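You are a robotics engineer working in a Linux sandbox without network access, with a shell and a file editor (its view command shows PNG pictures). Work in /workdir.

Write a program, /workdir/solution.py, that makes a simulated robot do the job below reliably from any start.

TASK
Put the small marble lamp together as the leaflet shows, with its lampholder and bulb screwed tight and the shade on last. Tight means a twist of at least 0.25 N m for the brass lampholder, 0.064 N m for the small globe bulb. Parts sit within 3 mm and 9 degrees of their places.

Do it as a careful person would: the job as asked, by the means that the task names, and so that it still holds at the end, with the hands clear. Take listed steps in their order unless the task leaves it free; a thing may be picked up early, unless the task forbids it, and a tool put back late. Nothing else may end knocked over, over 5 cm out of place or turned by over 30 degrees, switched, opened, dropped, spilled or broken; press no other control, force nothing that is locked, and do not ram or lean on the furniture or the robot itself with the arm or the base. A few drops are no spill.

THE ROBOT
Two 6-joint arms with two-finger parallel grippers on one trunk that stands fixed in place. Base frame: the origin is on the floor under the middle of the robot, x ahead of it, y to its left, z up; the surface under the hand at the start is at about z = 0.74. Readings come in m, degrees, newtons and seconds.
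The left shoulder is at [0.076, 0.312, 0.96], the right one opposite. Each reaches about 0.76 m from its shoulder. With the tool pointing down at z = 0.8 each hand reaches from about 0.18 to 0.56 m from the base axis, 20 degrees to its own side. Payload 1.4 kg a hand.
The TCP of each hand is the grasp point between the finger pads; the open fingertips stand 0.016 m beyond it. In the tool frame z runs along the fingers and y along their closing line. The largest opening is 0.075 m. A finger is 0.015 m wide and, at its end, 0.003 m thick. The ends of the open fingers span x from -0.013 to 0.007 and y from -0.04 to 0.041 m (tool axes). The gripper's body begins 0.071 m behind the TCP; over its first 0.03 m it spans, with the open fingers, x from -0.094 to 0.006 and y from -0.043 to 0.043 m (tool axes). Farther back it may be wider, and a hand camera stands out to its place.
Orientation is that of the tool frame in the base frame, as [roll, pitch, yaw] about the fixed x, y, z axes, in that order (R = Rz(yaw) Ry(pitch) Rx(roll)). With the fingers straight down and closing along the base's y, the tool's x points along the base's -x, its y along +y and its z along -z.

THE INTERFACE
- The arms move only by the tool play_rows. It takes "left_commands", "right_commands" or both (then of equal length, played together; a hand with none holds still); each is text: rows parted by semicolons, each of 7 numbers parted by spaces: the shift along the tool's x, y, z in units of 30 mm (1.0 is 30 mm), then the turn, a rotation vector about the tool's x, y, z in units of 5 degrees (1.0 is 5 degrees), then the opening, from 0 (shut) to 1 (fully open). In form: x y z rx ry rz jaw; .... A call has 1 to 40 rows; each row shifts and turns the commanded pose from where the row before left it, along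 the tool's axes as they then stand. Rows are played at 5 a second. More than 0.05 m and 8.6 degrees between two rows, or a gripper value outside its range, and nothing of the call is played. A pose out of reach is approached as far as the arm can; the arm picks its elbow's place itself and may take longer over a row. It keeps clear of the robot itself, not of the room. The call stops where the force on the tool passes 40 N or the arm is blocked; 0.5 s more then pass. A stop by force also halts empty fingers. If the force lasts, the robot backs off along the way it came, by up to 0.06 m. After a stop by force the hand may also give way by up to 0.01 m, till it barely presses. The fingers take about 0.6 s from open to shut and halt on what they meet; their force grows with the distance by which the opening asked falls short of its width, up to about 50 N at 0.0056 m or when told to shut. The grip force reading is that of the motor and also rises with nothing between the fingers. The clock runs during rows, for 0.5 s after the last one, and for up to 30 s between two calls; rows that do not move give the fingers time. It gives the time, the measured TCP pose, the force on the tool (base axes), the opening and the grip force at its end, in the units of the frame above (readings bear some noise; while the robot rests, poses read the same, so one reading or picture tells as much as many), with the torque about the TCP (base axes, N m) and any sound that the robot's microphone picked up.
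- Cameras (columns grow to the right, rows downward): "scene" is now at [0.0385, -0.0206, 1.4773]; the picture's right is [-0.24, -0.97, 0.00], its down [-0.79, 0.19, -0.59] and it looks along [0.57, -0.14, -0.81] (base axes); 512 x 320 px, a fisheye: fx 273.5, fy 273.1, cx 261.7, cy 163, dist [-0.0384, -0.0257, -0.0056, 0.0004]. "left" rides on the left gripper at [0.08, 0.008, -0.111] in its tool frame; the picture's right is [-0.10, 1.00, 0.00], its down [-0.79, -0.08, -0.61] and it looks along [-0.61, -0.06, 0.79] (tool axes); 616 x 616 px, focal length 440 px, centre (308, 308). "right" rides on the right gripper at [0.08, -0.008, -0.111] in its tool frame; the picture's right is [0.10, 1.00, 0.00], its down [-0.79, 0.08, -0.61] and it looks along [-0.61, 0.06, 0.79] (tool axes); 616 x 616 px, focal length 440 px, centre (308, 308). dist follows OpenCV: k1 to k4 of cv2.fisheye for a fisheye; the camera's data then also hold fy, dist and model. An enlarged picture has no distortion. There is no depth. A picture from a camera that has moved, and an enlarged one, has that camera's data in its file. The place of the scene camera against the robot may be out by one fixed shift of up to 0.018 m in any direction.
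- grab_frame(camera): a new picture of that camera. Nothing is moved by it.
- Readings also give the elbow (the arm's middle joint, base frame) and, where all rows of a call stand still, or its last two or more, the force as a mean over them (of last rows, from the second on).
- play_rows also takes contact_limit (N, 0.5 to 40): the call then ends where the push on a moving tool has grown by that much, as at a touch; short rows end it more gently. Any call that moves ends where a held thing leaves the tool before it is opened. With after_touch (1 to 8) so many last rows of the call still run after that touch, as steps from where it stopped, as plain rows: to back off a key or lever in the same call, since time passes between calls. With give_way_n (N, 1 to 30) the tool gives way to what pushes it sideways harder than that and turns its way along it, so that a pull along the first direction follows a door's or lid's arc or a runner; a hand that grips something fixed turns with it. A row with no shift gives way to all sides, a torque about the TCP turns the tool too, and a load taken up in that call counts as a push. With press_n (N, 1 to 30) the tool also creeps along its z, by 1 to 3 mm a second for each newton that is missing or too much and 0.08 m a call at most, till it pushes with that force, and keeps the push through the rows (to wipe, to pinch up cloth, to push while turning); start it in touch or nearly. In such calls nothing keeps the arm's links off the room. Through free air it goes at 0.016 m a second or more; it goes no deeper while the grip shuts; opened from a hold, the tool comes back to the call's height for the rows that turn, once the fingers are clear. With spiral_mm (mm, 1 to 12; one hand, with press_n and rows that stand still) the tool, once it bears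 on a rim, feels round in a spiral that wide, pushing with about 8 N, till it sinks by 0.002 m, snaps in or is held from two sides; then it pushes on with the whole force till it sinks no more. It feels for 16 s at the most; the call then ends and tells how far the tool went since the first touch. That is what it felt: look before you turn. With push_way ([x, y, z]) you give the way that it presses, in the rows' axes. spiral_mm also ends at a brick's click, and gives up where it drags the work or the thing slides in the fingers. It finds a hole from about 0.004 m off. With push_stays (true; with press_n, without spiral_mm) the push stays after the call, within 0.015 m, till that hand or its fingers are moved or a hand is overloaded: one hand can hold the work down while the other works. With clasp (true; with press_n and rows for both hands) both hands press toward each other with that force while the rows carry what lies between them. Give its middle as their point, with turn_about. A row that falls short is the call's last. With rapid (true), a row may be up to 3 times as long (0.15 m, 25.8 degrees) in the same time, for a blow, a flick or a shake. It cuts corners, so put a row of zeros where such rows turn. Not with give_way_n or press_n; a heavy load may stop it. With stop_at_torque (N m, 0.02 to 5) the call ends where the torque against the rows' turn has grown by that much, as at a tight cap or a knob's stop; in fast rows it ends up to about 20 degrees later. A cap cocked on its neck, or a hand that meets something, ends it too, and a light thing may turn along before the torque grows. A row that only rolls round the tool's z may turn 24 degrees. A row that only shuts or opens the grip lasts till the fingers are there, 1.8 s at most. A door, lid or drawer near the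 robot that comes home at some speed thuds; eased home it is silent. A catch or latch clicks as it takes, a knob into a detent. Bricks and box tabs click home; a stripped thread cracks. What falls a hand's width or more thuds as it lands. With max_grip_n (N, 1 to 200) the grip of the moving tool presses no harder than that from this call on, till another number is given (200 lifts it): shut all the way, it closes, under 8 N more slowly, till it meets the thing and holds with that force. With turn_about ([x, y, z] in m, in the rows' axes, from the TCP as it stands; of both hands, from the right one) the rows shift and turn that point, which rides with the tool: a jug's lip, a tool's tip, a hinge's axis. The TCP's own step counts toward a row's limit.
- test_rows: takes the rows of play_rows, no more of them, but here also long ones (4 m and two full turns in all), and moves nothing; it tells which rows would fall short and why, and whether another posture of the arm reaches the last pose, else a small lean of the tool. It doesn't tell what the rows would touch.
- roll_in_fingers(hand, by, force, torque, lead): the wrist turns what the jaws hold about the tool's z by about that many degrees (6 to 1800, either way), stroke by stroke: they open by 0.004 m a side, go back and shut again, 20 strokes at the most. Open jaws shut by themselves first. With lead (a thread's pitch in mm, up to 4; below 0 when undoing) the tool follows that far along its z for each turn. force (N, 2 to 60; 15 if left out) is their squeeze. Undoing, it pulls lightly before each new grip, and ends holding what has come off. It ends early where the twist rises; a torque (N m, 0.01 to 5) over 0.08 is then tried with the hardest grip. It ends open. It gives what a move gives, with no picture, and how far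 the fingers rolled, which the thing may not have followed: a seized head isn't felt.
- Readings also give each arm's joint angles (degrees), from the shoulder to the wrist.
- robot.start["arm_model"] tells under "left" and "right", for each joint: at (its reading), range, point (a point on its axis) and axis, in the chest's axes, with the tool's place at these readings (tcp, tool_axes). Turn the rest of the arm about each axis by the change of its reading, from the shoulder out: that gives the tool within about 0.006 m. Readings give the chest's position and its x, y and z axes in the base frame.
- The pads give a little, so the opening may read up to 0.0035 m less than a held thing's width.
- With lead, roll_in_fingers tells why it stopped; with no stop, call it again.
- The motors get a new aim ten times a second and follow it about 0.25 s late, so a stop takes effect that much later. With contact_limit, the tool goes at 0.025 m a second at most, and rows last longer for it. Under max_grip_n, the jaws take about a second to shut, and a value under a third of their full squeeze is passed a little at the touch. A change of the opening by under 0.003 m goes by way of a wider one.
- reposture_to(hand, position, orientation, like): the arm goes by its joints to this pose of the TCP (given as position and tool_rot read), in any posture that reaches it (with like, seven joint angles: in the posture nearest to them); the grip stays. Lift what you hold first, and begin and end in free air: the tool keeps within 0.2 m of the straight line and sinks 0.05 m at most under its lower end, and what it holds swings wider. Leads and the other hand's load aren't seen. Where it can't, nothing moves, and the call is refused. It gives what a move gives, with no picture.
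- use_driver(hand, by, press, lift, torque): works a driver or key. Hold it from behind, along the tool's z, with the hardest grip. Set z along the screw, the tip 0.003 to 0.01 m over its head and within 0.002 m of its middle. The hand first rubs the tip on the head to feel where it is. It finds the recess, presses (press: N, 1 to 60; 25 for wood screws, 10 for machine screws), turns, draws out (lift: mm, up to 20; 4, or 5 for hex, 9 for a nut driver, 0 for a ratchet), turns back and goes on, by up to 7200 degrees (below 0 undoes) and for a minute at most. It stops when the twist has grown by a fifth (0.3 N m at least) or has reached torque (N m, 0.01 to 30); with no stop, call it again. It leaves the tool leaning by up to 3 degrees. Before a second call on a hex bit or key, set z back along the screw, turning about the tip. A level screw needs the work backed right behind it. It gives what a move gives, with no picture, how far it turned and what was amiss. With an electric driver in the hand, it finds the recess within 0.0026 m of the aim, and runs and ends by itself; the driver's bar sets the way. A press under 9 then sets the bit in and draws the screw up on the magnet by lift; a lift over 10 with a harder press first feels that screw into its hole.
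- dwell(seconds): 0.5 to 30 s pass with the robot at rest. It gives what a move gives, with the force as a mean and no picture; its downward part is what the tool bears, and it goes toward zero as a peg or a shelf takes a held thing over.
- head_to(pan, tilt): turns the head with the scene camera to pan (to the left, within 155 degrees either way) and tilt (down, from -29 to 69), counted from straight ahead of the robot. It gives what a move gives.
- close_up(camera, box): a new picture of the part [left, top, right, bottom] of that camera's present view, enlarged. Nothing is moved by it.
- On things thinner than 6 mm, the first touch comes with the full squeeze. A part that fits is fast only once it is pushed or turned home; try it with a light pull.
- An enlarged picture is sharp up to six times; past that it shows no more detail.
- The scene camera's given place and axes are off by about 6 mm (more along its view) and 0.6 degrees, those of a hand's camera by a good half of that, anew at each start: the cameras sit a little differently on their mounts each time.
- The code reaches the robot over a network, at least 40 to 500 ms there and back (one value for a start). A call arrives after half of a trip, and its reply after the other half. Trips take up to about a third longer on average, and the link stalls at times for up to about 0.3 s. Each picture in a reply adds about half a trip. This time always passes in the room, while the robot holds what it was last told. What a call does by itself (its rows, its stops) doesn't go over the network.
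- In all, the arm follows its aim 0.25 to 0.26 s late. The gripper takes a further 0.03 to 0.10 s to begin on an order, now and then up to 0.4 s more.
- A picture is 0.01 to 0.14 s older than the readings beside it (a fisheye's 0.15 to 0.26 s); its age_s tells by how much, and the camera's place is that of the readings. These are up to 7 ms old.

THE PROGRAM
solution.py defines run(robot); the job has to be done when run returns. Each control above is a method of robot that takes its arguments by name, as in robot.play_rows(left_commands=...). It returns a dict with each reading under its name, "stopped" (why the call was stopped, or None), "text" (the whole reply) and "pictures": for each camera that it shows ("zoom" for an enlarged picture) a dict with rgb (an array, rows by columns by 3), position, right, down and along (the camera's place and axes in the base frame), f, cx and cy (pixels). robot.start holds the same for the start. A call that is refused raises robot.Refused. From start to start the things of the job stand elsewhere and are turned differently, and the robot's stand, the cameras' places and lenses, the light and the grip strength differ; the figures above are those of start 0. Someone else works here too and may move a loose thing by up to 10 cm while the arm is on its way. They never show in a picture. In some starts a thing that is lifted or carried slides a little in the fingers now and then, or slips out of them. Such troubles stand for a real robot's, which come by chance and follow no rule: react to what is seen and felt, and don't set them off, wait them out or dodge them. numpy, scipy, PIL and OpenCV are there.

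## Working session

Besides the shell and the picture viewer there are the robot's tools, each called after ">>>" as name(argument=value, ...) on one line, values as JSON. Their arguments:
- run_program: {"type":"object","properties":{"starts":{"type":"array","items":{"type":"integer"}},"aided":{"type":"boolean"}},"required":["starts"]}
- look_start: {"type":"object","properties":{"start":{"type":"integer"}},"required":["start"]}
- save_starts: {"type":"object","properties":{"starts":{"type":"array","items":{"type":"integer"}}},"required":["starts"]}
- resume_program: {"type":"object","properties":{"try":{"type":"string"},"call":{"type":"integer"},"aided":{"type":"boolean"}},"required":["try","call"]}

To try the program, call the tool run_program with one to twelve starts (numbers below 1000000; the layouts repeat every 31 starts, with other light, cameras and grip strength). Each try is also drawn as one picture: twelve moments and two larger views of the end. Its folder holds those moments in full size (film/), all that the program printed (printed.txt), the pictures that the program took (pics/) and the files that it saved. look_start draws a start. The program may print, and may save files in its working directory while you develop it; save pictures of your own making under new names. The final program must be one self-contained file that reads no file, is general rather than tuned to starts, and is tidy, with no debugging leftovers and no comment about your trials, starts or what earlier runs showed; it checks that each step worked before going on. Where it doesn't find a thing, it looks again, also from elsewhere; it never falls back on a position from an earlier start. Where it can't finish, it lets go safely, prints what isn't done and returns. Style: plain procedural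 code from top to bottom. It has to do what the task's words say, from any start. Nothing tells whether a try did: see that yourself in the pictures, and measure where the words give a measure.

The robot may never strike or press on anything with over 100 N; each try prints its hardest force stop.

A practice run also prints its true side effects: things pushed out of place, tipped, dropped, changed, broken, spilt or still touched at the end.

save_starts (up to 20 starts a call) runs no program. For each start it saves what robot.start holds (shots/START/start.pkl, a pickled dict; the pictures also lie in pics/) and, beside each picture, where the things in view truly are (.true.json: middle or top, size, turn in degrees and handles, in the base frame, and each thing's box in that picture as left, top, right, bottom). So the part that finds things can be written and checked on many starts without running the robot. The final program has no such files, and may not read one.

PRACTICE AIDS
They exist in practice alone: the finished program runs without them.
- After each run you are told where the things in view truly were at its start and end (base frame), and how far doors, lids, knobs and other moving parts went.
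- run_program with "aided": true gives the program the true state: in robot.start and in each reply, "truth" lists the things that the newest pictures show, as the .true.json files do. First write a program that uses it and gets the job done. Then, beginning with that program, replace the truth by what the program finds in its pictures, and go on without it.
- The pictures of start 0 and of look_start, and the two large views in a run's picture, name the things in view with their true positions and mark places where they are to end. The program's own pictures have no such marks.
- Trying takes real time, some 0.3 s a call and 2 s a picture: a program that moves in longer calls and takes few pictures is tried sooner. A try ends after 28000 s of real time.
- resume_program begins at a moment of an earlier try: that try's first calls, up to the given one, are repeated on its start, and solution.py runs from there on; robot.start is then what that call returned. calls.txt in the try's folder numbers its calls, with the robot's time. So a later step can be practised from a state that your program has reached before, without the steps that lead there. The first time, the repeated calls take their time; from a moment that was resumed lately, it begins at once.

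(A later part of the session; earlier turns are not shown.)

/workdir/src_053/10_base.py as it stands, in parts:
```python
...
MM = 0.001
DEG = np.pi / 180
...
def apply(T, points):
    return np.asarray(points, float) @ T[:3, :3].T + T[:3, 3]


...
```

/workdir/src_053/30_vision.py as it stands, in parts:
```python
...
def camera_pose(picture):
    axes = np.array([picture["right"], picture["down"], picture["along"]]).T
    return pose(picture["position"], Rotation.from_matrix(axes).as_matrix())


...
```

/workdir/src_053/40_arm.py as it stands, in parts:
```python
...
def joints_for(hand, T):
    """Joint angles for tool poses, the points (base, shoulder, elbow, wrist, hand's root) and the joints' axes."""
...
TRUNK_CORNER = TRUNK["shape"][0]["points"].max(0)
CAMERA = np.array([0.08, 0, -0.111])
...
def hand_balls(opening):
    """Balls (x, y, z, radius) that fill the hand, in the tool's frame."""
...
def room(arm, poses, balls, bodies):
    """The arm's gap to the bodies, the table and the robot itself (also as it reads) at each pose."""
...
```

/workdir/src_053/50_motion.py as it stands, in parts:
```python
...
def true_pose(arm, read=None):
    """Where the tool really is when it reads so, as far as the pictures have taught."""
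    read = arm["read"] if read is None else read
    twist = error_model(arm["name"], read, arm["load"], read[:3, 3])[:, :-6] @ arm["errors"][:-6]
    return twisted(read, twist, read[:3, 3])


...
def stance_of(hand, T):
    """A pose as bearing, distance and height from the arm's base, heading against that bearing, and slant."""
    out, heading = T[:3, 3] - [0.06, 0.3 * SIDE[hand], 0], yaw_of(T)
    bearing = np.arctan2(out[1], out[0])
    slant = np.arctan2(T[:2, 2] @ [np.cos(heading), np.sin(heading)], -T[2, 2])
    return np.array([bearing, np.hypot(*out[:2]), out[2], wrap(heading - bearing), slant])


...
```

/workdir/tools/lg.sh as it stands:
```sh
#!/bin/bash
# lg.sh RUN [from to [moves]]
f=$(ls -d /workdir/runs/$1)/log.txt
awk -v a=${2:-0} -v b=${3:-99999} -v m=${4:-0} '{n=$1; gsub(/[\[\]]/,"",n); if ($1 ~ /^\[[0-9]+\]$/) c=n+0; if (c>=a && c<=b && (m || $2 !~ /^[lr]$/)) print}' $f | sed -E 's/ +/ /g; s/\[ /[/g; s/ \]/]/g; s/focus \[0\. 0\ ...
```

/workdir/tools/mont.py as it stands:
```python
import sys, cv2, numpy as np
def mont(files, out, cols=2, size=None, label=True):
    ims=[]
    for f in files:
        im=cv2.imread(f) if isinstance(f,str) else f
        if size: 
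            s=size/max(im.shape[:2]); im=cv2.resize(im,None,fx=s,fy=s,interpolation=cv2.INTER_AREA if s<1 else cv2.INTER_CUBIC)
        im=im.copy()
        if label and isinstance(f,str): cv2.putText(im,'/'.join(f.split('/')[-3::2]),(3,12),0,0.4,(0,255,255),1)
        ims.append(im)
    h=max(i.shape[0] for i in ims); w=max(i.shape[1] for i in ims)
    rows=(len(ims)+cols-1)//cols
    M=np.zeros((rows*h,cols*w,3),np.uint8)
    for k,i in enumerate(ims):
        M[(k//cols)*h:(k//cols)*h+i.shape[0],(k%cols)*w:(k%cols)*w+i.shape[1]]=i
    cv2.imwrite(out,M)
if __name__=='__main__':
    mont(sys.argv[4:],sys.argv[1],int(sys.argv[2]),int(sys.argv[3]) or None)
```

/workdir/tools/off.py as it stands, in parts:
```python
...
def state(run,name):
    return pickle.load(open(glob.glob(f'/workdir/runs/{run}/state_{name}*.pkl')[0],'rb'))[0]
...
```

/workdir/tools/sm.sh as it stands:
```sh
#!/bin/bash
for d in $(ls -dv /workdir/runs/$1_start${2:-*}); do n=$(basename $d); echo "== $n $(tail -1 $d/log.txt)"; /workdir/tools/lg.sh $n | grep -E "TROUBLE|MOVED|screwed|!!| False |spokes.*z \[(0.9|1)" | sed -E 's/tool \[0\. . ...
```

```bash
cd /workdir; grep -E "JOINTS|!!" runs/055_start18/log.txt | cut -c1-420; ls runs/055_start18/*.pkl | tr '\n' ' '; tools/sm.sh 055 16 170; tools/sm.sh 055 55 170; tools/sm.sh 055 49 170;  tools/sm.sh 055 19 170; tools/sm.sh 055 279 170
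```

```text
[221]    !! play_rows None left hand out of reach, approached as far as the arm can: row 1 (row 1: the arm would meet the robot's body; short by 0.007 m and 0.0 degrees)
[221]    JOINTS [-5.2, -6.7, 0.0, 159.1, 8.5, 110.0, 46.6] misread [-1.6 -1.2  1.9 -4.6  0.9  0.9] aims [[6.0, -4.0, 160.0, 5.0, 20.0, -46.0]]
[238]    !! play_rows None left hand out of reach, approached as far as the arm can: row 2 (row 2: the arm would meet the robot's body; short by 0.008 m and 0.0 degrees)
[238]    JOINTS [-5.9, -6.6, 0.0, 158.8, 8.7, 109.8, 45.9] misread [-1.6 -1.2  1.9 -4.6  0.9  0.9] aims [[5.0, -6.0, 159.0, 8.0, 20.0, -47.0], [5.0, -4.0, 160.0, 5.0, 20.0, -47.0]]
[255]    !! play_rows None left hand out of reach, approached as far as the arm can: row 2 (row 2: the arm would meet the robot's body; short by 0.009 m and 0.0 degrees)
[255]    JOINTS [-5.7, -6.4, 0.0, 158.8, 8.4, 109.8, 46.1] misread [-1.6 -1.2  1.9 -4.6  0.9  0.9] aims [[5.0, -6.0, 159.0, 8.0, 20.0, -47.0], [5.0, -4.0, 160.0, 5.0, 20.0, -47.0]]
runs/055_start18/aims_221.pkl runs/055_start18/aims_238.pkl runs/055_start18/aims_255.pkl runs/055_start18/state_133_2.pkl runs/055_start18/state_173_3.pkl runs/055_start18/state_218_4.pkl runs/055_start18/state_221_trouble.pkl runs/055_start18/state_233_4.pkl runs/055_start18/state_238_trouble.pkl runs/055_start18/state_250_4.pkl runs/055_start18/state_255_trouble.pkl runs/055_start18/state_273_4.pkl runs/055_start18/state_314_5.pkl runs/055_start18/state_31_0.pkl runs/055_start18/state_355_6.pkl runs/055_start18/state_399_7.pkl runs/055_start18/state_584_8.pkl runs/055_start18/state_726_9.pkl runs/055_start18/state_84_1.pkl == 055_start16 [1026] real 2191 cpu 97 routes 4
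[129] ** MOVED flared marble block [0.414 0.177 0.765] -28.0 0
[180] look left band False [band 0.44/122 band 0.88/137] 
[182] TROUBLE the band isnt where it should be [take check_look]
[197] askew False [486.5 247.4 754.9] yaw 0.8 lean 0.0 TRUE yaw -90.0 tilt 0 z [0.755 0.76] 
[209] !! play_rows stopped in row 3 left hand: the held thing left the tool
[209] TROUBLE the left arm stopped: stopped in row 3 left hand: the held thing left the tool
[226] askew False [485.8 248.1 754.9] yaw 0.8 lean 0.0 TRUE yaw -90.0 tilt 0 z [0.755 0.76] 
[233] TROUBLE the band isnt between the fingers as meant [take close_on check_hold]
[256] askew False [487.5 249.2 753.7] yaw 0.8 lean 0.3 TRUE yaw -90.0 tilt 0 z [0.755 0.76] 
[350] TROUBLE the band isnt between the fingers as meant [take close_on check_hold]
[356] ** MOVED flared marble block [0.409 0.176 0.765] -27.0 0
[367] askew False [487.6 177.4 754.9] yaw 0.2 lean 0.0 TRUE yaw -90.0 tilt 0 z [0.755 0.76] 
[375] TROUBLE the band isnt between the fingers as meant [take close_on check_hold]
[392] askew False [487.7 177.5 754.7] yaw 0.6 lean 0.0 TRUE yaw -90.0 tilt 0 z [0.755 0.76] 
[490] !! play_rows stopped in row 14 right hand: the held thing left the tool
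[490] TROUBLE the right arm stopped: stopped in row 14 right hand: the held thing left the tool
[495] ** MOVED small linen lampshade [0.496 -0.337 0.785] 135.0 0
[495] ** MOVED brass lampholder [0.403 -0.291 0.763] -69.0 55
[506] askew False [418.5 -298.3 752.9] yaw 147.4 lean 56.7 TRUE yaw -69.0 tilt 55 z [0.722 0.804] 
[533] ** MOVED brass lampholder [0.271 -0.159 0.759] -22.0 0
[534] askew False [271.1 -158.1 740.2] yaw -178.3 lean 0.1 TRUE yaw -22.0 tilt 0 z [0.74 0.778] 
[727] screwed 105 median 0.08 last [0.32 0.18 0.19 0.28 0.32 0.37 0.4 0.46]
[869] screwed 73 median 0.05 last [0.05 0.05 0.04 0.06 0.03 0.13 0.27 0.37]
[890] spokes 121.0 -> 121.0 TRUE yaw -89.0 tilt 2 z [1.028 1.124] 
[897] spokes 121.8 -> 121.8 TRUE yaw -89.0 tilt 1 z [1.009 1.101] 
[903] spokes 119.9 -> 119.9 TRUE yaw -90.0 tilt 1 z [1.011 1.104] 
[977] TROUBLE the shade doesnt go down [slide_on]
[995] spokes 123.0 -> 123.0 TRUE yaw -86.0 tilt 4 z [1.021 1.126] 
[1000] spokes 121.2 -> 121.2 TRUE yaw -89.0 tilt 1 z [1.008 1.1] 
[1003] spokes 121.1 -> 121.1 TRUE yaw -89.0 tilt 1 z [1.008 1.1] 
[1026] spokes 120.2 -> 121.7 TRUE yaw -89.0 tilt 0 z [0.933 1.023] 
== 055_start55 [856] real 2001 cpu 62 routes 5
[56] ** MOVED tall marble taper [0.309 0.28 0.77] 60.0 0
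[262] !! play_rows stopped in row 11 left hand: the held thing left the tool
[262] TROUBLE the left arm stopped: stopped in row 11 left hand: the held thing left the tool
[267] ** MOVED green marble block [0.333 0.155 0.747] -106.0 0
[278] askew False [332.2 154.4 740.3] yaw -16.5 lean 0.5 TRUE yaw -106.0 tilt 0 z [0.74 0.754] 
[601] screwed 118 median 0.08 last [0.2 0.31 0.26 0.33 0.75 0.26 0.7 0.58]
[638] ** MOVED small globe bulb [0.511 -0.318 0.772] -82.0 0
[780] screwed 75 median 0.05 last [0.08 0.06 0.05 0.15 0.07 0.27 0.26 0.38]
[804] spokes 121.4 -> 121.4 TRUE yaw 154.0 tilt 0 z [1.026 1.118] 
[810] spokes 119.8 -> 119.8 TRUE yaw 153.0 tilt 1 z [1.009 1.1] 
[856] spokes 120.2 -> 122.2 TRUE yaw 153.0 tilt 0 z [0.932 1.022] 
== 055_start49 [873] real 2312 cpu 67 routes 4
[321] !! play_rows stopped in row 1 right hand: the held thing left the tool
[321] TROUBLE the right arm stopped: stopped in row 1 right hand: the held thing left the tool
[326] ** MOVED flared marble block [0.579 -0.107 0.765] 20.0 0
[337] askew False [580. -105.7 740.] yaw 20.7 lean 0.0 TRUE yaw 20.0 tilt 0 z [0.74 0.79] 
[349] !! play_rows stopped in row 13 right hand: the held thing left the tool
[349] TROUBLE the right arm stopped: stopped in row 13 right hand: the held thing left the tool
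[354] ** MOVED flared marble block [0.618 -0.062 0.769] -36.0 79
[364] look right flared False [flared 0.11/195] 
[368] askew False [598.9 -74.8 762.4] yaw 29.2 lean 79.1 TRUE yaw -36.0 tilt 79 z [0.731 0.806] 
[376] ** MOVED flared marble block [0.614 -0.055 0.761] -63.0 82
[376] ** MOVED leaflet [0.738 0.021 0.873] -85.0 0
[376] look right flared False [flared 0.09/187] 
[378] look right flared False [flared 0.06/176] 
[378] TROUBLE the flared isnt where it should be [take check_look]
[383] ** MOVED flared marble block [0.614 -0.06 0.761] -58.0 82
[399] askew False [592.2 -69.8 757.6] yaw 31.6 lean 82.0 TRUE yaw -58.0 tilt 82 z [0.733 0.79] 
[435] ** MOVED flared marble block [0.312 0.162 0.761] 0.0 82
[436] askew False [311.2 138.4 757.8] yaw 90.1 lean 82.0 TRUE yaw 0.0 tilt 82 z [0.733 0.79] 
[669] screwed 103 median 0.07 last [0.11 0.17 0.36 0.22 0.24 0.29 0.52 0.57]
[822] screwed 73 median 0.06 last [0.04 0.06 0.04 0.03 0.08 0.08 0.19 0.42]
[844] spokes 2.0 -> 2.0 TRUE yaw -87.0 tilt 2 z [1.027 1.122] 
[848] spokes 0.4 -> 0.4 TRUE yaw -88.0 tilt 1 z [1.007 1.101] 
[873] spokes -0.9 -> 2.1 TRUE yaw -89.0 tilt 0 z [0.933 1.023] 
== 055_start19 [717] real 1790 cpu 34 routes 2
[502] screwed 104 median 0.07 last [0.17 0.19 0.32 0.24 0.3 0.34 0.46 0.46]
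[659] screwed 74 median 0.05 last [0.03 0.06 0.04 0.08 0.08 0.13 0.53 0.37]
[682] spokes 123.8 -> 123.8 TRUE yaw -85.0 tilt 0 z [1.028 1.119] 
[688] spokes 119.4 -> 119.4 TRUE yaw -89.0 tilt 1 z [1.008 1.101] 
[717] spokes 121.3 -> 122.3 TRUE yaw -88.0 tilt 0 z [0.933 1.023] 
== 055_start279 [755] real 1779 cpu 35 routes 2
[122] ** MOVED green marble block [0.287 0.341 0.747] -171.0 0
[122] look left green False [green 0.11/122] tool [-0. 0. 0. 0. 0. 0.] 
[124] look left green False [green 0.12/122] tool [-0. -0. 0. 0. 0. 0.] 
[124] TROUBLE the green isnt where it should be [take check_look]
[140] askew False [682.9 230.6 740.] yaw 20.0 lean 0.0 TRUE yaw 110.0 tilt 0 z [0.74 0.754] 
[547] screwed 108 median 0.07 last [0.21 0.34 0.26 0.26 0.31 0.36 0.54 0.38]
[696] screwed 74 median 0.06 last [0.01 0.01 0.05 0.07 0.11 0.13 0.4 0.45]
[719] spokes 122.2 -> 122.2 TRUE yaw 32.0 tilt 4 z [1.02 1.123] 
[727] spokes 121.3 -> 121.3 TRUE yaw 29.0 tilt 1 z [1.01 1.102] 
[731] spokes 119.3 -> 119.3 TRUE yaw 28.0 tilt 0 z [1.011 1.102] 
[755] spokes 119.7 -> 119.2 TRUE yaw 29.0 tilt 0 z [0.933 1.023] 
```

```bash
cd /workdir/tools; cat > t57.py <<'E'
from off import *
w=state('055_start18','221'); arm=w['left']
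for n in (221,238,255):
    for T in pickle.load(open(f'../runs/055_start18/aims_{n}.pkl','rb')):
        a,p,ax=joints_for('left',T)
        print(n,T[:3,3].round(3),(stance_of('left',T)[[0,3,4]]/DEG).round(),(a/DEG).round(),'elbow',p[2].round(3),'wrist',p[3].round(3),'root',p[4].round(3),'cam',apply(T,CAMERA).round(3),room(arm,[true_pose(arm,T)],hand_balls(.058),[]))
T=arm['read'];a,p,ax=joints_for('left',T);print(T[:3,3].round(3),(a/DEG).round(),'wrist',p[3].round(3),'root',p[4].round(3),'cam',apply(T,CAMERA).round(3))
E
python3 t57.py; cd ..; tools/lg.sh 055_start18 218 223 1 | cut -c1-200;  tools/lg.sh 055_start18 273 285 1 | cut -c1-200; grep -h "would meet" runs/*/log.txt | sed -E 's/.*\(row [0-9]+: ([^;]*);.*/\1/' | sort | uniq -c; grep -l "would meet" runs/*/log.txt
```

```text
221 [0.264 0.348 0.788] [13. 42. 27.] [  6.  -4. 160.   5.  20. -46.] elbow [0.06  0.3   1.223] wrist [0.216 0.316 1.025] root [0.24  0.318 0.956] cam [0.193 0.248 0.849] [0.0051]
238 [0.264 0.346 0.795] [13. 42. 27.] [  5.  -6. 159.   8.  20. -47.] elbow [0.051 0.299 1.222] wrist [0.217 0.315 1.033] root [0.241 0.317 0.963] cam [0.194 0.247 0.857] [0.0065]
238 [0.264 0.346 0.787] [13. 43. 27.] [  5.  -4. 160.   5.  20. -47.] elbow [0.062 0.3   1.223] wrist [0.217 0.314 1.025] root [0.241 0.317 0.955] cam [0.194 0.246 0.849] [0.0063]
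255 [0.263 0.346 0.794] [13. 42. 27.] [  5.  -6. 159.   8.  20. -47.] elbow [0.052 0.299 1.222] wrist [0.216 0.315 1.032] root [0.24  0.317 0.962] cam [0.193 0.246 0.856] [0.0057]
255 [0.262 0.345 0.785] [13. 42. 27.] [  5.  -4. 160.   5.  20. -47.] elbow [0.063 0.3   1.223] wrist [0.216 0.314 1.023] root [0.24  0.316 0.953] cam [0.192 0.246 0.847] [0.0046]
[0.263 0.346 0.795] [  5.  -7. 159.   8.  20. -47.] wrist [0.215 0.314 1.033] root [0.24  0.316 0.963] cam [0.192 0.246 0.857]
[218] look left band True [band 0.94/35 0.91/94] tool [0. -0.4 0.2 0.1 0. 0.1] focus [0.4 0. 1. 0.2] TRUE yaw -180.0 tilt 0 z [0.843 0.848] diff [-1.7 -1.9 1.5]
[218] ==== step 4 green
[219] l t283 n30 true [263.8 344. 800.9] yaw 57.4 lag [-0.4 -0.5 0.2 -0.1 0.1 0.4] F [-0.4 -0.8 1.3] T [0.07 0.03 0.13] Tz 0.03 o 58.1 g 0.0 
[220] look left green True [green 0.98/124] tool [0.1 -1.1 -1.1 -0.2 -0.1 0.1] focus [-0. 0.6 0. 0.] TRUE yaw -123.0 tilt 0 z [0.74 0.754] diff [-0.5 0.3 0.]
[221] !! play_rows None left hand out of reach approached as far as the arm can: row 1 row 1: the arm would meet the robots body; short by 0.007 m and 0.0 degrees
[221] JOINTS [-5.2 -6.7 0.0 159.1 8.5 110.0 46.6] misread [-1.6 -1.2 1.9 -4.6 0.9 0.9] aims [[6.0 -4.0 160.0 5.0 20.0 -46.0]]
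[221] l t284 n1 true [263.7 343.1 793.2] yaw 56.7 lag [0. 0. -0. 0. 0. 0.] F [-0. 0. -0.] T [-0. 0. 0.] Tz -0.03 o 58.1 g 0.1 
[221] TROUBLE the left arm stopped: out of reach [assemble fit_part take settle steer move]
[222] l t289 n23 true [170.4 561.6 978.4] yaw 50.2 lag [0.4 1.3 -2. -0.1 0.2 0.2] F [0.7 0.5 -1.3] T [0.01 0.12 0.08] Tz 0.04 o 58.1 g 0.0 
[223] l t291 n4 true [169.8 561.6 979.2] yaw 50.1 lag [-0.2 1.3 -1.2 -0.3 0.2 0.1] F [0.1 0.6 -0.5] T [-0.1 0.04 0.02] Tz -0.02 o 58.1 g 0.0 
[273] ==== step 4 green
[274] l t349 n14 true [262.5 344.4 801.1] yaw 56.6 lag [-0.5 0.6 -0.1 0.1 -0.1 -0.3] F [-0.1 0.7 -0.6] T [-0.08 -0.07 -0.1] Tz -0.01 o 57.8 g 0.1 
[275] look left green True [green 0.95/123] tool [-0.5 -1.1 -0.2 -0.1 -0.1 0.] focus [0.9 1.2 0. 0.2] TRUE yaw -123.0 tilt 0 z [0.74 0.754] diff [-1. -0.3 0.]
[276] askew False [265. 346.7 740.] yaw -33.0 lean 0.0 TRUE yaw -123.0 tilt 0 z [0.74 0.754] diff [-1. -0.3 0.]
[277] look left green True [green 0.95/123] tool [0. -0. 0. -0. -0. -0.] focus [0. 0. -0. 0.] TRUE yaw -123.0 tilt 0 z [0.74 0.754] diff [-1. -0.3 0.]
[278] l t350 n1 true [263.8 345.1 786.2] yaw 57.0 lag [-0.5 0.8 -0.3 -0.1 -0. -0.4] F [-0. 1.4 -1.] T [-0.22 -0.07 -0.15] Tz 0.03 o 57.8 g 0.1 
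[279] l t351 n1 true [264.3 344.4 774.2] yaw 57.3 lag [-0.1 0. -0.2 0.2 -0.1 -0.] F [0.1 -0.1 -0.6] T [0.06 -0.02 -0.] Tz -0.05 o 57.8 g 0.0 
[280] l t352 n1 true [262.8 344.9 763.6] yaw 56.9 lag [-1.4 0.2 -0.3 0.3 -0.2 -0.3] F [-0.1 0.2 -0.9] T [0.05 -0.14 -0.08] Tz 0.01 o 57.8 g 0.1 
[281] look left green True [green 0.98/134] tool [-0.2 -0. -0.3 0. 0. 0.] focus [0.3 0.1 0. -0.] TRUE yaw -123.0 tilt 0 z [0.74 0.754] diff [-0.7 -0.1 0.]
[282] l t353 n1 true [263.9 344.9 761.2] yaw 57.1 lag [-1.6 -0. -0.5 0.3 -0.1 -0.2] F [-0.1 0.1 -1.] T [0.06 -0.12 -0.07] Tz -0.03 o 57.8 g 0.2 
[283] l t355 n2 true [264.4 345.2 761.4] yaw 57.3 lag [-1.1 0.3 -0.2 0.3 -0.2 -0.1] F [-0.2 0.2 -0.6] T [0.04 -0.13 -0.05] Tz 0.0 o 35.1 g 28.1 {max_grip_n: 30}
[284] l t356 n3 true [262.9 345.5 800.1] yaw 57.2 lag [-1.5 0.2 -1.4 0. 0.4 -0.] F [0.3 0.4 -1.9] T [-0.01 0.02 -0.03] Tz 0.01 o 35.1 g 28.3 
[285] l t364 n36 true [401. -28.7 973.4] yaw -90.1 lag [-2. 0.8 -1.3 -0.1 0. -0.1] F [-0.1 -0.2 -0.7] T [-0.12 -0.13 0.04] Tz -0.04 o 35.1 g 27.3 
      7 the arm would meet the robot's body
runs/033_start14/log.txt
runs/047_start188/log.txt
runs/055_start18/log.txt
```

```bash
cd /workdir; tools/lg.sh 055_start16 60 260 | cut -c1-190 | grep -v "^\[[0-9]*\] \(leaflet\|foot\|shade\|tray\|holder\|ring\|bulb\|green\|band\) "
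```

```text
[84] look left taper True [taper 0.00/0 0.59/178] tool [0.2 0.2 -0.3 0.1 0.1 0.1] focus [0.2 -0.2 1.2 -0.8] TRUE yaw 0.0 tilt 0 z [0.764 0.824] diff [-1.2 0.8 1.2]
[84] ==== step 1 band
[86] look left band True [band 0.76/139 band 0.74/119] tool [-1.5 -1.2 0.8 -0.3 -0.1 0.1] focus [-0.3 0.4 -0.1 -0.4] TRUE yaw -90.0 tilt 0 z [0.755 0.76] diff [-4.1 2.7 0.4]
[90] look left band True [band 0.82/122 band 0.84/96] tool [0.5 -0.2 -0.4 -0. -0. 0.] focus [-0.6 0.1 -0.1 -0.] TRUE yaw -90.0 tilt 0 z [0.755 0.76] diff [-4.7 2.8 0.3]
[101] look left foot True [foot 0.79/109 0.57/336 band 0.93/103 0.66/38] tool [1.2 2. -0.8 -0. 0. 0.2] focus [-0. 0. 0. 0.] TRUE yaw -90.0 tilt 0 z [0.74 0.931] diff [-1.3 1. -0.]
[101] held [406.5 -26.7 950.] yaw -88.8 lean 0.9 in hand [-1.3 0.3 0.4 -0.4 0.3 0.2] to lamp [2.8 2.3 210.] TRUE yaw -180.0 tilt 1 z [0.948 0.954] diff [-1.5 1.3 1.5]
[104] look left foot True [band 0.89/105 0.48/52] tool [0.4 0.3 -0.6 0. 0.1 0.] focus [-0. 0. 0. 0.] TRUE yaw -90.0 tilt 0 z [0.74 0.931] diff [-1.3 1. -0.]
[104] held [403.5 -29.7 938.4] yaw -89.5 lean 0.5 in hand [-0.4 -0.6 0.6 0.1 0.6 -0.2] to lamp [-0.2 -0.7 198.4] TRUE yaw 180.0 tilt 0 z [0.937 0.942] diff [-0.5 1.3 1.9]
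[127] look left band True [band 0.00/0 0.92/91] tool [-0.3 0.6 -0.9 -0.1 0.1 0.] focus [0.1 -0.3 1.4 -0.4] TRUE yaw 180.0 tilt 0 z [0.824 0.829] diff [-1.3 0.7 1.9]
[127] ==== step 2 green
[129] ** MOVED flared marble block [0.414 0.177 0.765] -28.0 0
[129] look left green True [green 0.79/128 green 0.91/57] tool [1. 0.2 -0.3 -0.2 -0.1 0.1] focus [0.5 -0.4 0.1 -0.2] TRUE yaw 41.0 tilt 0 z [0.74 0.754] diff [-2.6 1. 0.1]
[133] look left green True [green 0.75/118 green 0.78/58] tool [0. 0.1 0.4 -0.1 -0.1 -0.] focus [0.2 0.1 -0. 0.1] TRUE yaw 41.0 tilt 0 z [0.74 0.754] diff [-2.4 1.1 0.]
[139] look left foot True [green 0.72/112 0.55/42] tool [0.8 0.9 -0.8 -0.1 0. 0.1] focus [-0. 0. 0. 0.] TRUE yaw -90.0 tilt 0 z [0.74 0.931] diff [-1.3 1. -0.]
[139] held [404.9 -27.5 951.5] yaw -89.1 lean 4.3 in hand [1.6 -0.3 1. 0. -4.4 -0.2] to lamp [1.2 1.5 211.5] TRUE yaw 0.0 tilt 3 z [0.948 0.964] diff [-1.1 0. 2.4]
[143] look left foot True [foot 0.83/133 0.76/344 green 0.84/110 0.75/44] tool [-0.3 -0.1 0.7 0. -0. 0.] focus [-0. 0. 0. 0.] TRUE yaw -90.0 tilt 0 z [0.74 0.931] diff [-1.3 1. -0.]
[143] held [403.3 -28. 937.1] yaw -89.3 lean 8.2 in hand [-0.3 -0.1 1.7 -0.1 8. -0.1] to lamp [-0.4 1. 197.1] TRUE yaw 0.0 tilt 8 z [0.933 0.952] diff [-0.7 1. 1.1]
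[147] look left foot True [foot 0.77/117 0.66/342 green 0.80/108 0.80/56] tool [-1.2 -0.3 -0.6 -0. 0.1 -0.1] focus [-0. 0. 0. 0.] TRUE yaw -90.0 tilt 0 z [0.74 0.931] diff [-1.3 1. -0.]
[147] held [402.2 -30.2 937.1] yaw -90.1 lean 0.3 in hand [-0.5 0.3 0.8 0.3 0.2 0.1] to lamp [-1.5 -1.2 197.1] TRUE yaw -1.0 tilt 0 z [0.936 0.95] diff [-0.8 0.7 1.1]
[150] look left foot True [foot 0.84/114 0.66/345 green 0.82/109 0.80/53] tool [-0. -0.2 -0. 0. -0. 0.] focus [-0. 0. 0. 0.] TRUE yaw -90.0 tilt 0 z [0.74 0.931] diff [-1.3 1. -0.]
[150] held [402.3 -29.5 937.7] yaw -89.4 lean 0.1 in hand [0.1 -0.4 -0.3 0.1 0.1 0.] to lamp [-1.4 -0.5 197.7] TRUE yaw 0.0 tilt 1 z [0.936 0.951] diff [-0.7 0.5 1.7]
[178] look left green True [green 0.00/0 0.80/92] tool [0. -0.1 0.1 0. 0. 0.] focus [0.3 -0.1 0.5 -0.1] TRUE yaw 0.0 tilt 0 z [0.829 0.843] diff [-1. 0.9 0.5]
[178] ==== step 3 band
[180] look left band False [band 0.44/122 band 0.88/137] tool [0. 0. 0. 0. 0. 0.] 
[182] look left band False [band 0.44/122 band 0.88/137] tool [0. 0. -0. 0. 0. 0.] 
[182] TROUBLE the band isnt where it should be [assemble fit_part take check_look]
[194] spokes -10.4 -> -10.4 TRUE yaw 139.0 tilt 0 z [0.74 0.83] diff [1. 2. 0.]
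[194] survey [10.2 -1.8 -0.4 0.4 0.2 0.]
[194] flared [412.1 178.2 740.] yaw -27.8 lean 0.0 0.51 TRUE yaw -28.0 tilt 0 z [0.74 0.79] diff [-1.9 1.2 -0.]
[194] ==== step 3 band
[196] look left band True [band 0.77/116 band 0.75/120] tool [-0.3 0.2 0.5 -0.3 -0. 0.1] focus [-0.2 0.1 -0.1 -0.8] TRUE yaw -90.0 tilt 0 z [0.755 0.76] diff [-3.5 2.4 0.4]
[197] askew False [486.5 247.4 754.9] yaw 0.8 lean 0.0 TRUE yaw -90.0 tilt 0 z [0.755 0.76] diff [-3.5 2.4 0.4]
[198] look left band True [band 0.77/115 band 0.85/108] tool [0.1 -0. -0.1 0. -0. 0.] focus [0. 0.2 -0.1 -0.1] TRUE yaw -90.0 tilt 0 z [0.755 0.76] diff [-3.5 2.5 0.4]
[202] look left band True [band 0.78/116 band 0.81/105] tool [-0.1 0.2 0.1 0. 0.1 -0.] focus [-0.1 -0.1 -0. -0.] TRUE yaw -90.0 tilt 0 z [0.755 0.76] diff [-3.6 2.4 0.3]
[209] !! play_rows stopped in row 3 left hand: the held thing left the tool; the commanded pose is now the measured one stopped in row 3 left hand: the held thing left the tool; the commande
[209] JOINTS [8.8 24.2 0.0 121.4 -4.3 95.7 10.8] misread [-0.9 -1.9 1.9 -3.8 -0.1 -3.8] aims [[-9.0 28.0 123.0 -9.0 6.0 -11.0] [-9.0 26.0 122.0 -7.0 6.0 -11.0] [-9.0 24.0 122.0 -4.0 6.0 -11.
[209] TROUBLE the left arm stopped: stopped in row 3 left hand: the held thing left the tool; the commanded pose is now the measured one [assemble fit_part take lift steer move]
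[223] spokes -10.4 -> -10.4 TRUE yaw 139.0 tilt 0 z [0.74 0.83] diff [1. 2. 0.]
[223] survey [10.2 -1.8 -0.4 0.4 0.2 0.]
[223] flared [412.1 178.2 740.] yaw -27.8 lean 0.0 0.51 TRUE yaw -28.0 tilt 0 z [0.74 0.79] diff [-1.9 1.2 -0.]
[223] ==== step 3 band
[225] look left band True [band 0.88/75 band 0.73/118] tool [1. 0.8 -0. -0.2 0.1 0.2] focus [0.2 0. -0.1 -0.8] TRUE yaw -90.0 tilt 0 z [0.755 0.76] diff [-3.2 2.1 0.4]
[226] askew False [485.8 248.1 754.9] yaw 0.8 lean 0.0 TRUE yaw -90.0 tilt 0 z [0.755 0.76] diff [-3.2 2.1 0.4]
[227] look left band True [band 0.87/75 band 0.75/118] tool [0.1 0.1 -0. -0. 0. -0.] focus [0.1 -0. -0.1 -0.2] TRUE yaw -90.0 tilt 0 z [0.755 0.76] diff [-3.1 2.1 0.3]
[231] look left band True [band 0.74/73 band 0.92/115] tool [0.1 -0. -0. -0.1 -0. -0.] focus [-0. -0.3 -0.1 -0.] TRUE yaw -90.0 tilt 0 z [0.755 0.76] diff [-3.1 1.8 0.3]
[233] TROUBLE the band isnt between the fingers as meant [assemble fit_part take close_on check_hold]
[247] spokes -10.4 -> -10.4 TRUE yaw 139.0 tilt 0 z [0.74 0.83] diff [1. 2. 0.]
[247] survey [10.2 -1.8 -0.4 0.4 0.2 0.]
[247] flared [412.1 178.2 740.] yaw -27.8 lean 0.0 0.51 TRUE yaw -28.0 tilt 0 z [0.74 0.79] diff [-1.9 1.2 -0.]
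[253] ==== step 3 band
[255] look left band True [band 0.79/112 band 0.86/108] tool [0.2 -1. -0. -0.1 -0.1 -0.] focus [-0.2 -0.3 -0.1 -0.2] TRUE yaw -90.0 tilt 0 z [0.755 0.76] diff [-3.2 3.2 0.4]
[256] askew False [487.5 249.2 753.7] yaw 0.8 lean 0.3 TRUE yaw -90.0 tilt 0 z [0.755 0.76] diff [-1.5 3.2 -0.8]
[257] look left band True [band 0.79/113 band 0.85/106] tool [0.1 -0.1 -0.1 0. -0. -0.] focus [-0.1 -0.2 0. 0.] TRUE yaw -90.0 tilt 0 z [0.755 0.76] diff [-1.6 3. -0.8]
```

```bash
cd /workdir; tools/lg.sh 055_start16 224 234 1 | cut -c1-170 | grep -v look;  tools/lg.sh 055_start16 340 351 1 | cut -c1-170; tools/lg.sh 055_start16 365 376 1 | cut -c1-170; tools/lg.sh 055_start16 390 402 1 | cut -c1-170; cd runs/055_start16; python3 ../../tools/mont.py /workdir/v/a.png 3 520 o0180_look.jpg o0202_look.jpg o0231_look.jpg $(ls o034[5-9]_look.jpg | tail -1) $(ls o037[0-5]_look.jpg | tail -1) $(ls o039[4-9]_look.jpg | tail -1)
```

```text
[224] l t282 n28 true [483.2 258. 812.5] yaw -88.0 lag [-2.2 2.3 0.9 0.2 0.1 0.4] F [-0.6 0.7 0.5] T [-0.03 -0.11 0.07] Tz -0.01 o 60.0 g 0.1 
[226] askew False [485.8 248.1 754.9] yaw 0.8 lean 0.0 TRUE yaw -90.0 tilt 0 z [0.755 0.76] diff [-3.2 2.1 0.4]
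[228] l t288 n2 true [485.7 254.9 797.7] yaw -89.7 lag [-2.2 1.5 2. 0.1 0.4 0.1] F [-0.7 0.7 1.2] T [0. -0.02 -0.03] Tz -0.02 o 60.0 g 0.1 
[229] l t288 n1 true [487.9 255.5 786.9] yaw -89.5 lag [-0. 1.6 3.3 0. -0.2 0.1] F [-0.5 0.7 1.4] T [-0. -0.06 -0.02] Tz 0.01 o 60.0 g 0.1 
[230] l t289 n1 true [486.6 255.7 774.5] yaw -89.5 lag [-0.1 1.6 2.9 -0. -0.3 0.] F [-0.5 0.8 1.2] T [-0.04 -0.08 -0.02] Tz 0.03 o 60.0 g 0.0 
[232] l t290 n1 true [485.5 255.3 771.] yaw -89.4 lag [-0.4 1.4 2.5 -0.2 -0.4 -0.] F [-0.5 0.8 1.1] T [-0.07 -0.1 -0.02] Tz -0.01 o 60.0 g 0.1 
[233] l t292 n2 true [486.1 255.3 769.6] yaw -89.3 lag [0.2 1.4 1.1 -0.2 -0.6 0.1] F [-0.2 0.5 0.3] T [-0.08 -0.13 0.06] Tz 0.23 o 49.6 g 26.7 {max_grip_n: 30}
[233] TROUBLE the band isnt between the fingers as meant [assemble fit_part take close_on check_hold]
[234] l t292 n2 true [484.4 255.6 769.7] yaw -89.3 lag [-1.7 0.4 -0. -0.2 -0.1 0.1] F [-0.3 0.1 -0.1] T [-0.05 -0.13 0.09] Tz 0.01 o 71.9 g 0.0 
[340] l t421 n1 true [487. 182.8 783.3] yaw -89.7 lag [-0.9 -1.4 1.4 0.2 -0.1 -0.3] F [-0.4 -0.6 0.5] T [0.14 -0.06 0.02] Tz -0.01 o 59.9 g 0.1 
[341] l t422 n1 true [486.9 181.3 776.2] yaw -89.8 lag [-1.5 -2.6 2.7 0.2 -0.1 -0.4] F [-0.6 -0.8 1.] T [0.22 -0.07 0.01] Tz -0.03 o 59.9 g 0.0 
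[342] l t423 n1 true [488. 182.7 774.4] yaw -89.7 lag [-0.8 -1.7 2.3 -0. -0.2 -0.4] F [-0.5 -0.4 0.9] T [0.1 -0.06 -0.02] Tz -0.01 o 59.9 g 0.1 
[343] look left band True [band 0.96/125] tool [-0.1 -1. -0.3 -0.1 0.2 -0.2] focus [-0. 0.6 -0.1 0.1] TRUE yaw -90.0 tilt 0 z [0.755 0.76] diff [-2.3 3.1 0.4]
[344] l t424 n1 true [487.6 181.8 771.9] yaw -89.5 lag [-0.9 -2.7 1.9 -0.4 -0. -0.4] F [-0.4 -0.5 0.7] T [0.07 -0.03 -0.02] Tz -0.04 o 59.9 g 0.1 
[345] l t424 n1 true [487.6 182.6 771.4] yaw -89.5 lag [-0.9 -2.9 1.1 -0.4 0. -0.3] F [-0.2 -0.7 0.3] T [0.07 -0.01 -0.] Tz 0.0 o 59.9 g 0.1 
[346] l t425 n1 true [487.8 183.1 771.3] yaw -89.5 lag [-0.7 -2.7 0.3 -0.4 0.1 -0.3] F [-0.1 -0.6 -0.] T [0.04 -0. -0.01] Tz 0.0 o 59.9 g 0.0 
[347] l t426 n1 true [487.6 182.8 771.3] yaw -89.6 lag [-0.8 -2.8 -0.3 -0.4 0.1 -0.3] F [-0. -0.6 -0.3] T [0.01 0.01 -0.01] Tz 0.03 o 59.8 g 0.1 
[348] l t427 n1 true [487.6 182.8 771.3] yaw -89.6 lag [-0.8 -2.9 -0.8 -0.4 0.2 -0.3] F [0.1 -0.6 -0.5] T [-0. 0.03 -0.04] Tz -0.01 o 59.8 g 0.1 
[349] l t428 n1 true [487.7 183.2 770.8] yaw -89.6 lag [-0.7 -2.5 -1.8 -0.1 -0.1 -0.3] F [0.2 -0.9 -1.] T [0.06 -0.05 0.02] Tz -0.04 o 60.0 g 0.1 
[350] l t429 n2 true [487. 183.7 771.2] yaw -89.6 lag [-1.4 -2. -1.4 -0.2 -0.2 -0.4] F [-0. -0.7 -0.9] T [0.01 -0.11 0.02] Tz 0.13 o 49.9 g 27.3 {max_grip_n: 30}
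[350] TROUBLE the band isnt between the fingers as meant [assemble fit_part take close_on check_hold]
[351] l t430 n2 true [487.8 182.2 772.] yaw -89.6 lag [0.8 -1.6 0.9 -0.3 -0.7 -0.4] F [-0. -0.3 -0.1] T [-0.01 -0.11 0.] Tz -0.07 o 71.8 g 0.0 
[365] l t450 n31 true [486.8 189.5 811.1] yaw -89.4 lag [-0.8 2.4 0.1 -0. -0.1 0.2] F [-0.3 0.9 0.2] T [-0.12 -0.1 0.04] Tz -0.04 o 60.7 g 0.0 
[366] look left band True [band 0.73/116] tool [0.7 1.5 -0. -0.1 0. 0.] focus [-0.1 -0.7 0. -0.2] TRUE yaw -90.0 tilt 0 z [0.755 0.76] diff [-2.4 2.4 0.4]
[367] askew False [487.6 177.4 754.9] yaw 0.2 lean 0.0 TRUE yaw -90.0 tilt 0 z [0.755 0.76] diff [-2.4 2.4 0.4]
[368] look left band True [band 0.72/116] tool [0.2 -0.2 -0.4 -0.1 0.1 -0.] focus [0.1 0.5 -0.1 0.] TRUE yaw -90.0 tilt 0 z [0.755 0.76] diff [-2.3 2.9 0.4]
[369] l t452 n2 true [489.8 186. 796.9] yaw -89.9 lag [1.4 1.5 1.1 -0.1 -0.3 0.1] F [0. 0.8 0.5] T [-0.07 0.02 -0.07] Tz 0.0 o 60.7 g 0.1 
[370] l t453 n1 true [487.5 186.6 794.4] yaw -89.9 lag [1.1 1.2 -0.5 -0.1 -0.3 -0.1] F [0.1 0.8 0.] T [-0.11 0.03 -0.13] Tz -0.04 o 60.7 g 0.1 
[371] l t453 n1 true [488.7 187.9 783.7] yaw -89.5 lag [2.2 2.4 0.8 -0.1 -0.4 0.2] F [0.1 1.2 0.5] T [-0.15 0.01 -0.08] Tz -0.03 o 60.7 g 0.1 
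[372] l t454 n1 true [486.4 186.2 772.3] yaw -89.8 lag [0.5 1.2 -0.4 -0.1 -0.3 0.1] F [0.1 0.4 -0.1] T [-0.09 -0.04 0.01] Tz 0.01 o 60.7 g 0.1 
[373] look left band True [band 0.96/111] tool [-0. 0. -0.1 -0.1 -0. -0.] focus [0.1 -0.4 -0.1 0.4] TRUE yaw -90.0 tilt 0 z [0.755 0.76] diff [-2.2 2.5 0.2]
[374] l t455 n1 true [487.5 186.8 770.5] yaw -89.6 lag [0.2 1.5 -0.8 0.1 0.1 -0.2] F [-0. 0.9 0.2] T [-0.07 0.08 -0.2] Tz 0.01 o 60.7 g 0.1 
[375] l t457 n2 true [487.6 186.9 769.7] yaw -89.4 lag [0.4 1.6 -1.5 0.1 -0. 0.1] F [0.2 0.5 -0.4] T [-0.07 0.01 -0.05] Tz -0.25 o 49.7 g 28.1 {max_grip_n: 30}
[375] TROUBLE the band isnt between the fingers as meant [assemble fit_part take close_on check_hold]
[376] l t458 n2 true [487.6 187.9 769.2] yaw -89.3 lag [-0. 1.1 -0.5 0.1 -0.1 0.1] F [0. 0.2 -0.2] T [-0.02 -0.04 0.04] Tz 0.03 o 71.5 g 0.1 
[390] l t478 n32 true [484.5 179.1 812.4] yaw 0.6 lag [-1.5 1.7 0. -0. 0.1 -0.] F [-0.2 0.6 0.2] T [-0.13 -0.04 -0.05] Tz -0.05 o 59.7 g 0.0 
[391] look left band True [band 0.92/110] tool [0.2 0.1 0.2 0.1 -0. -0.] focus [-0.1 0. -0. -0.] TRUE yaw -90.0 tilt 0 z [0.755 0.76] diff [-2.3 2.5 0.2]
[392] askew False [487.7 177.5 754.7] yaw 0.6 lean 0.0 TRUE yaw -90.0 tilt 0 z [0.755 0.76] diff [-2.3 2.5 0.2]
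[393] look left band True [band 0.91/110] tool [0. 0. -0. 0. -0. 0.] focus [0. 0. -0. 0.] TRUE yaw -90.0 tilt 0 z [0.755 0.76] diff [-2.3 2.6 0.2]
[394] l t479 n2 true [488.1 176.4 799.8] yaw 0.5 lag [0.7 0.5 2.6 -0.2 -0.1 -0.2] F [-0.3 0.6 1.1] T [-0.1 0.02 -0.07] Tz 0.0 o 59.7 g 0.0 
[395] l t480 n1 true [483.8 178.1 794.9] yaw 0.6 lag [-1.6 1.2 -0. -0.1 0. -0.2] F [-0.2 0.6 0.1] T [-0.12 -0.08 -0.08] Tz 0.01 o 59.7 g 0.1 
[396] l t481 n1 true [485.3 177.7 796.7] yaw 0.5 lag [-1.6 1.1 0.1 -0.1 -0. -0.3] F [-0.2 0.5 0.1] T [-0.12 -0.08 -0.08] Tz 0.0 o 59.7 g 0.0 
[397] l t482 n1 true [487.9 177. 786.9] yaw 0.9 lag [0.7 0.5 2.4 -0.3 -0.3 -0.] F [-0.2 0.6 0.9] T [-0.12 -0.02 -0.05] Tz 0.0 o 59.7 g 0.2 
[398] l t482 n1 true [485.5 177.4 773.9] yaw 0.8 lag [-0.5 0.6 1.3 -0. -0. 0.1] F [-0.4 0.2 0.7] T [-0.04 -0.04 0.01] Tz 0.0 o 59.7 g 0.0 
[399] look left band True [band 0.88/104] tool [0.1 -0.1 0.2 0. 0. 0.] focus [-0. -0.1 -0.1 -0.1] TRUE yaw -90.0 tilt 0 z [0.755 0.76] diff [-2.3 2.5 0.1]
[400] l t484 n1 true [486.9 177.1 773.8] yaw 0.5 lag [0.5 0.1 2.9 0.1 -0.2 0.1] F [-0.5 0.1 1.4] T [0.02 0. 0.02] Tz 0.02 o 59.7 g 0.1 
[401] l t484 n1 true [486.5 177.3 772.7] yaw 0.5 lag [1.1 -0. 3.3 0.2 -0.3 0.] F [-0.5 -0. 1.5] T [0.08 -0.02 0.03] Tz 0.05 o 59.7 g 0.1 
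[402] l t486 n2 true [485.1 178. 770.6] yaw 0.4 lag [-0.3 0.7 1.2 0.2 -0.1 -0.1] F [-0.3 0.1 0.6] T [0.02 -0.05 -0.01] Tz 0.04 o 37.0 g 26.5 {max_grip_n: 30}ls: cannot access 'o034[5-9]_look.jpg': No such file or directory
```

View /workdir/v/a.png

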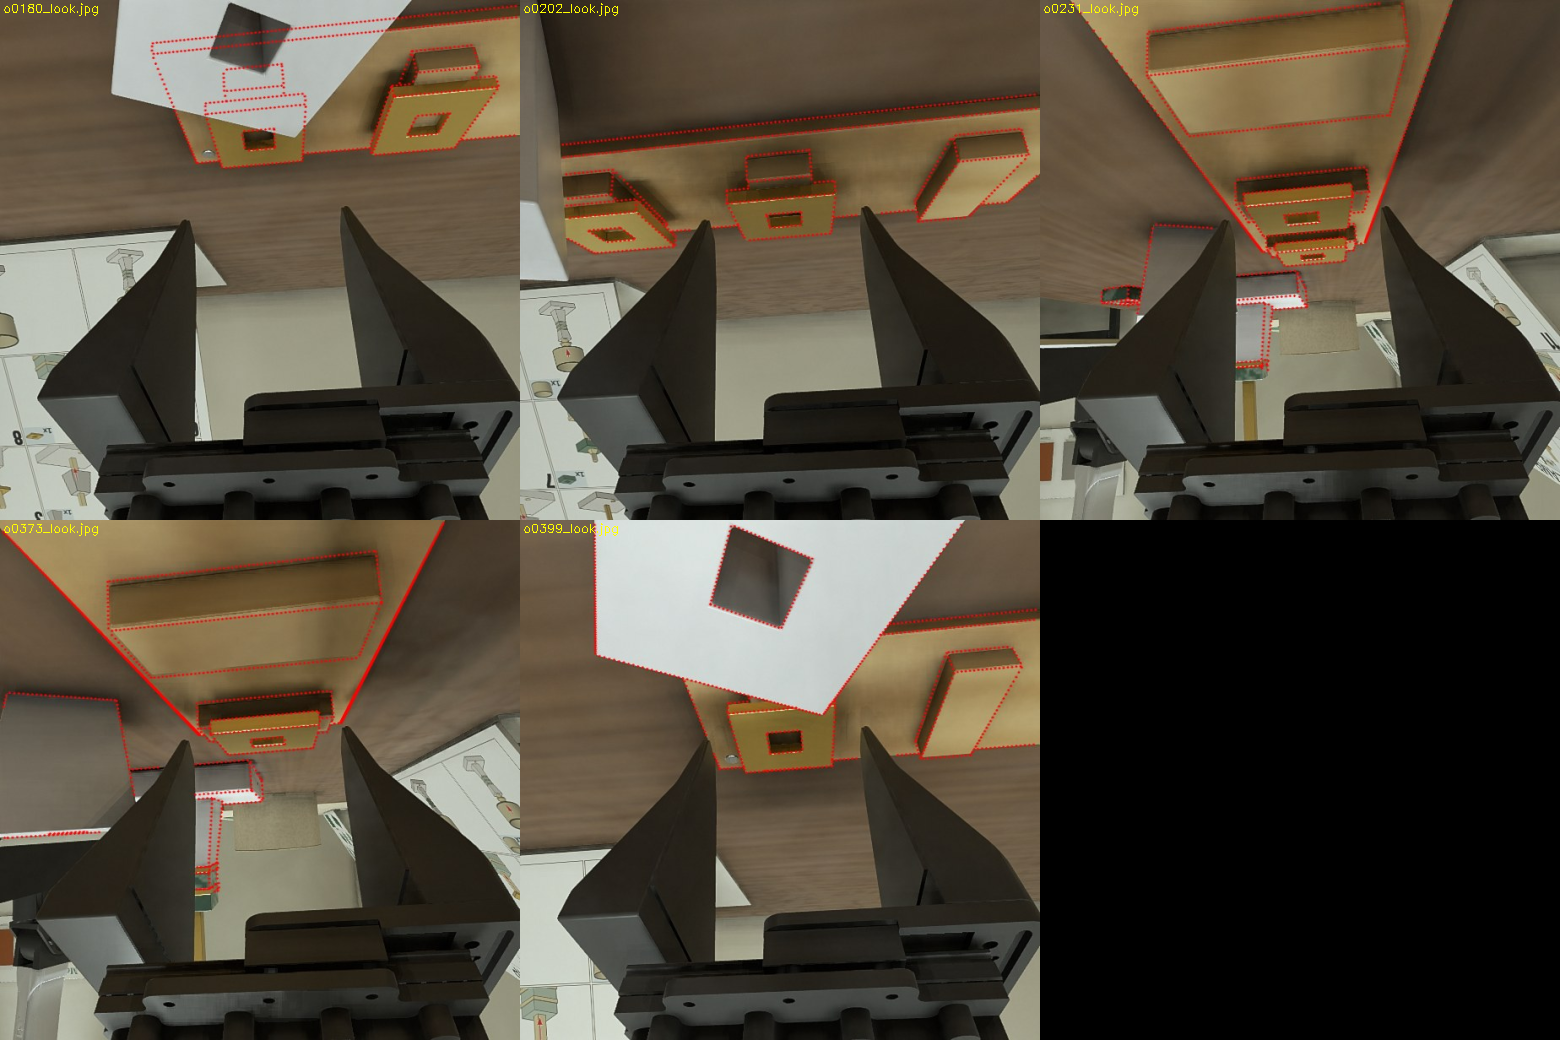

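```bash
cd /workdir/tools; cat > t58.py <<'E'
from off import *
out=[]
for f in glob.glob('../runs/0[3-5]*/pics/*t.json'):
    P=json.load(open(f)); p=np.array(P['position'])
    d=np.hypot(*(p-TRUNK_CORNER).clip(0)[[0,2]])
    if d<0.045 and abs(p[1])<.44:
        r=np.array(P['right']); out.append((round(d/MM,1),p.round(3).tolist(),round(np.arctan2(-r[0],r[1])/DEG),round(np.arcsin(-P['along'][2])/DEG),f[8:].replace('pics/','')))
seen=set()
for o in sorted(out):
    k=o[-1].split('/')[0]
    if k not in seen: print(*o); seen.add(k)
E
python3 t58.py | head -24; cd ..; for r in 033_start14 047_start188; do grep -A1 "would meet" runs/$r/log.txt | cut -c1-200 | head -4; done
```

```text
17.6 [0.116, -0.141, 0.878] -21 41 040_start76/494_right.json
21.5 [0.18, 0.4, 0.872] -48 29 031_start10/052_left.json
24.3 [0.186, 0.253, 0.864] 50 25 054_start18/339_left.json
24.6 [0.186, 0.252, 0.864] 50 25 055_start18/266_left.json
26.8 [0.161, -0.248, 0.887] 54 47 031_start14/382_right.json
27.3 [0.189, 0.258, 0.836] 50 30 055_start49/266_left.json
35.1 [0.162, 0.044, 0.895] -17 66 048_start188/468_left.json
41.7 [0.204, -0.051, 0.864] 7 45 047_start191/466_right.json
43.2 [0.205, -0.014, 0.838] -6 33 047_start189/576_left.json
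43.5 [0.206, -0.106, 0.831] 48 12 048_start192/157_right.json
[456]    !! play_rows None left hand out of reach, approached as far as the arm can: row 1 (row 1: the arm would meet the robot's body; short by 0.007 m and 0.0 degrees)
[456]      l t673 n1 true [ 211.4 -175.9  809.3] yaw 44.8 lag [0. 0. 0. 0. 0. 0.] F [-0.  0.  0.] T [0. 0. 0.] Tz 0.0 o 64.0 g 0.2 
--
[457]    !! play_rows None left hand out of reach, approached as far as the arm can: row 6 (row 6: the arm would meet the robot's body; short by 0.021 m and 0.0 degrees)
[415]    !! play_rows None left hand out of reach, approached as far as the arm can: row 1 (row 1: the arm would meet the robot's body; short by 0.005 m and 0.0 degrees)
[415]      l t602 n1 true [230.7  44.4 766.8] yaw -114.7 lag [0. 0. 0. 0. 0. 0.] F [-0.  0.  0.] T [-0. -0. -0.] Tz -0.01 o 58.5 g 0.0 
--
[437]    !! play_rows None left hand out of reach, approached as far as the arm can: row 1 (row 1: the arm would meet the robot's body; short by 0.004 m and 0.0 degrees)
```

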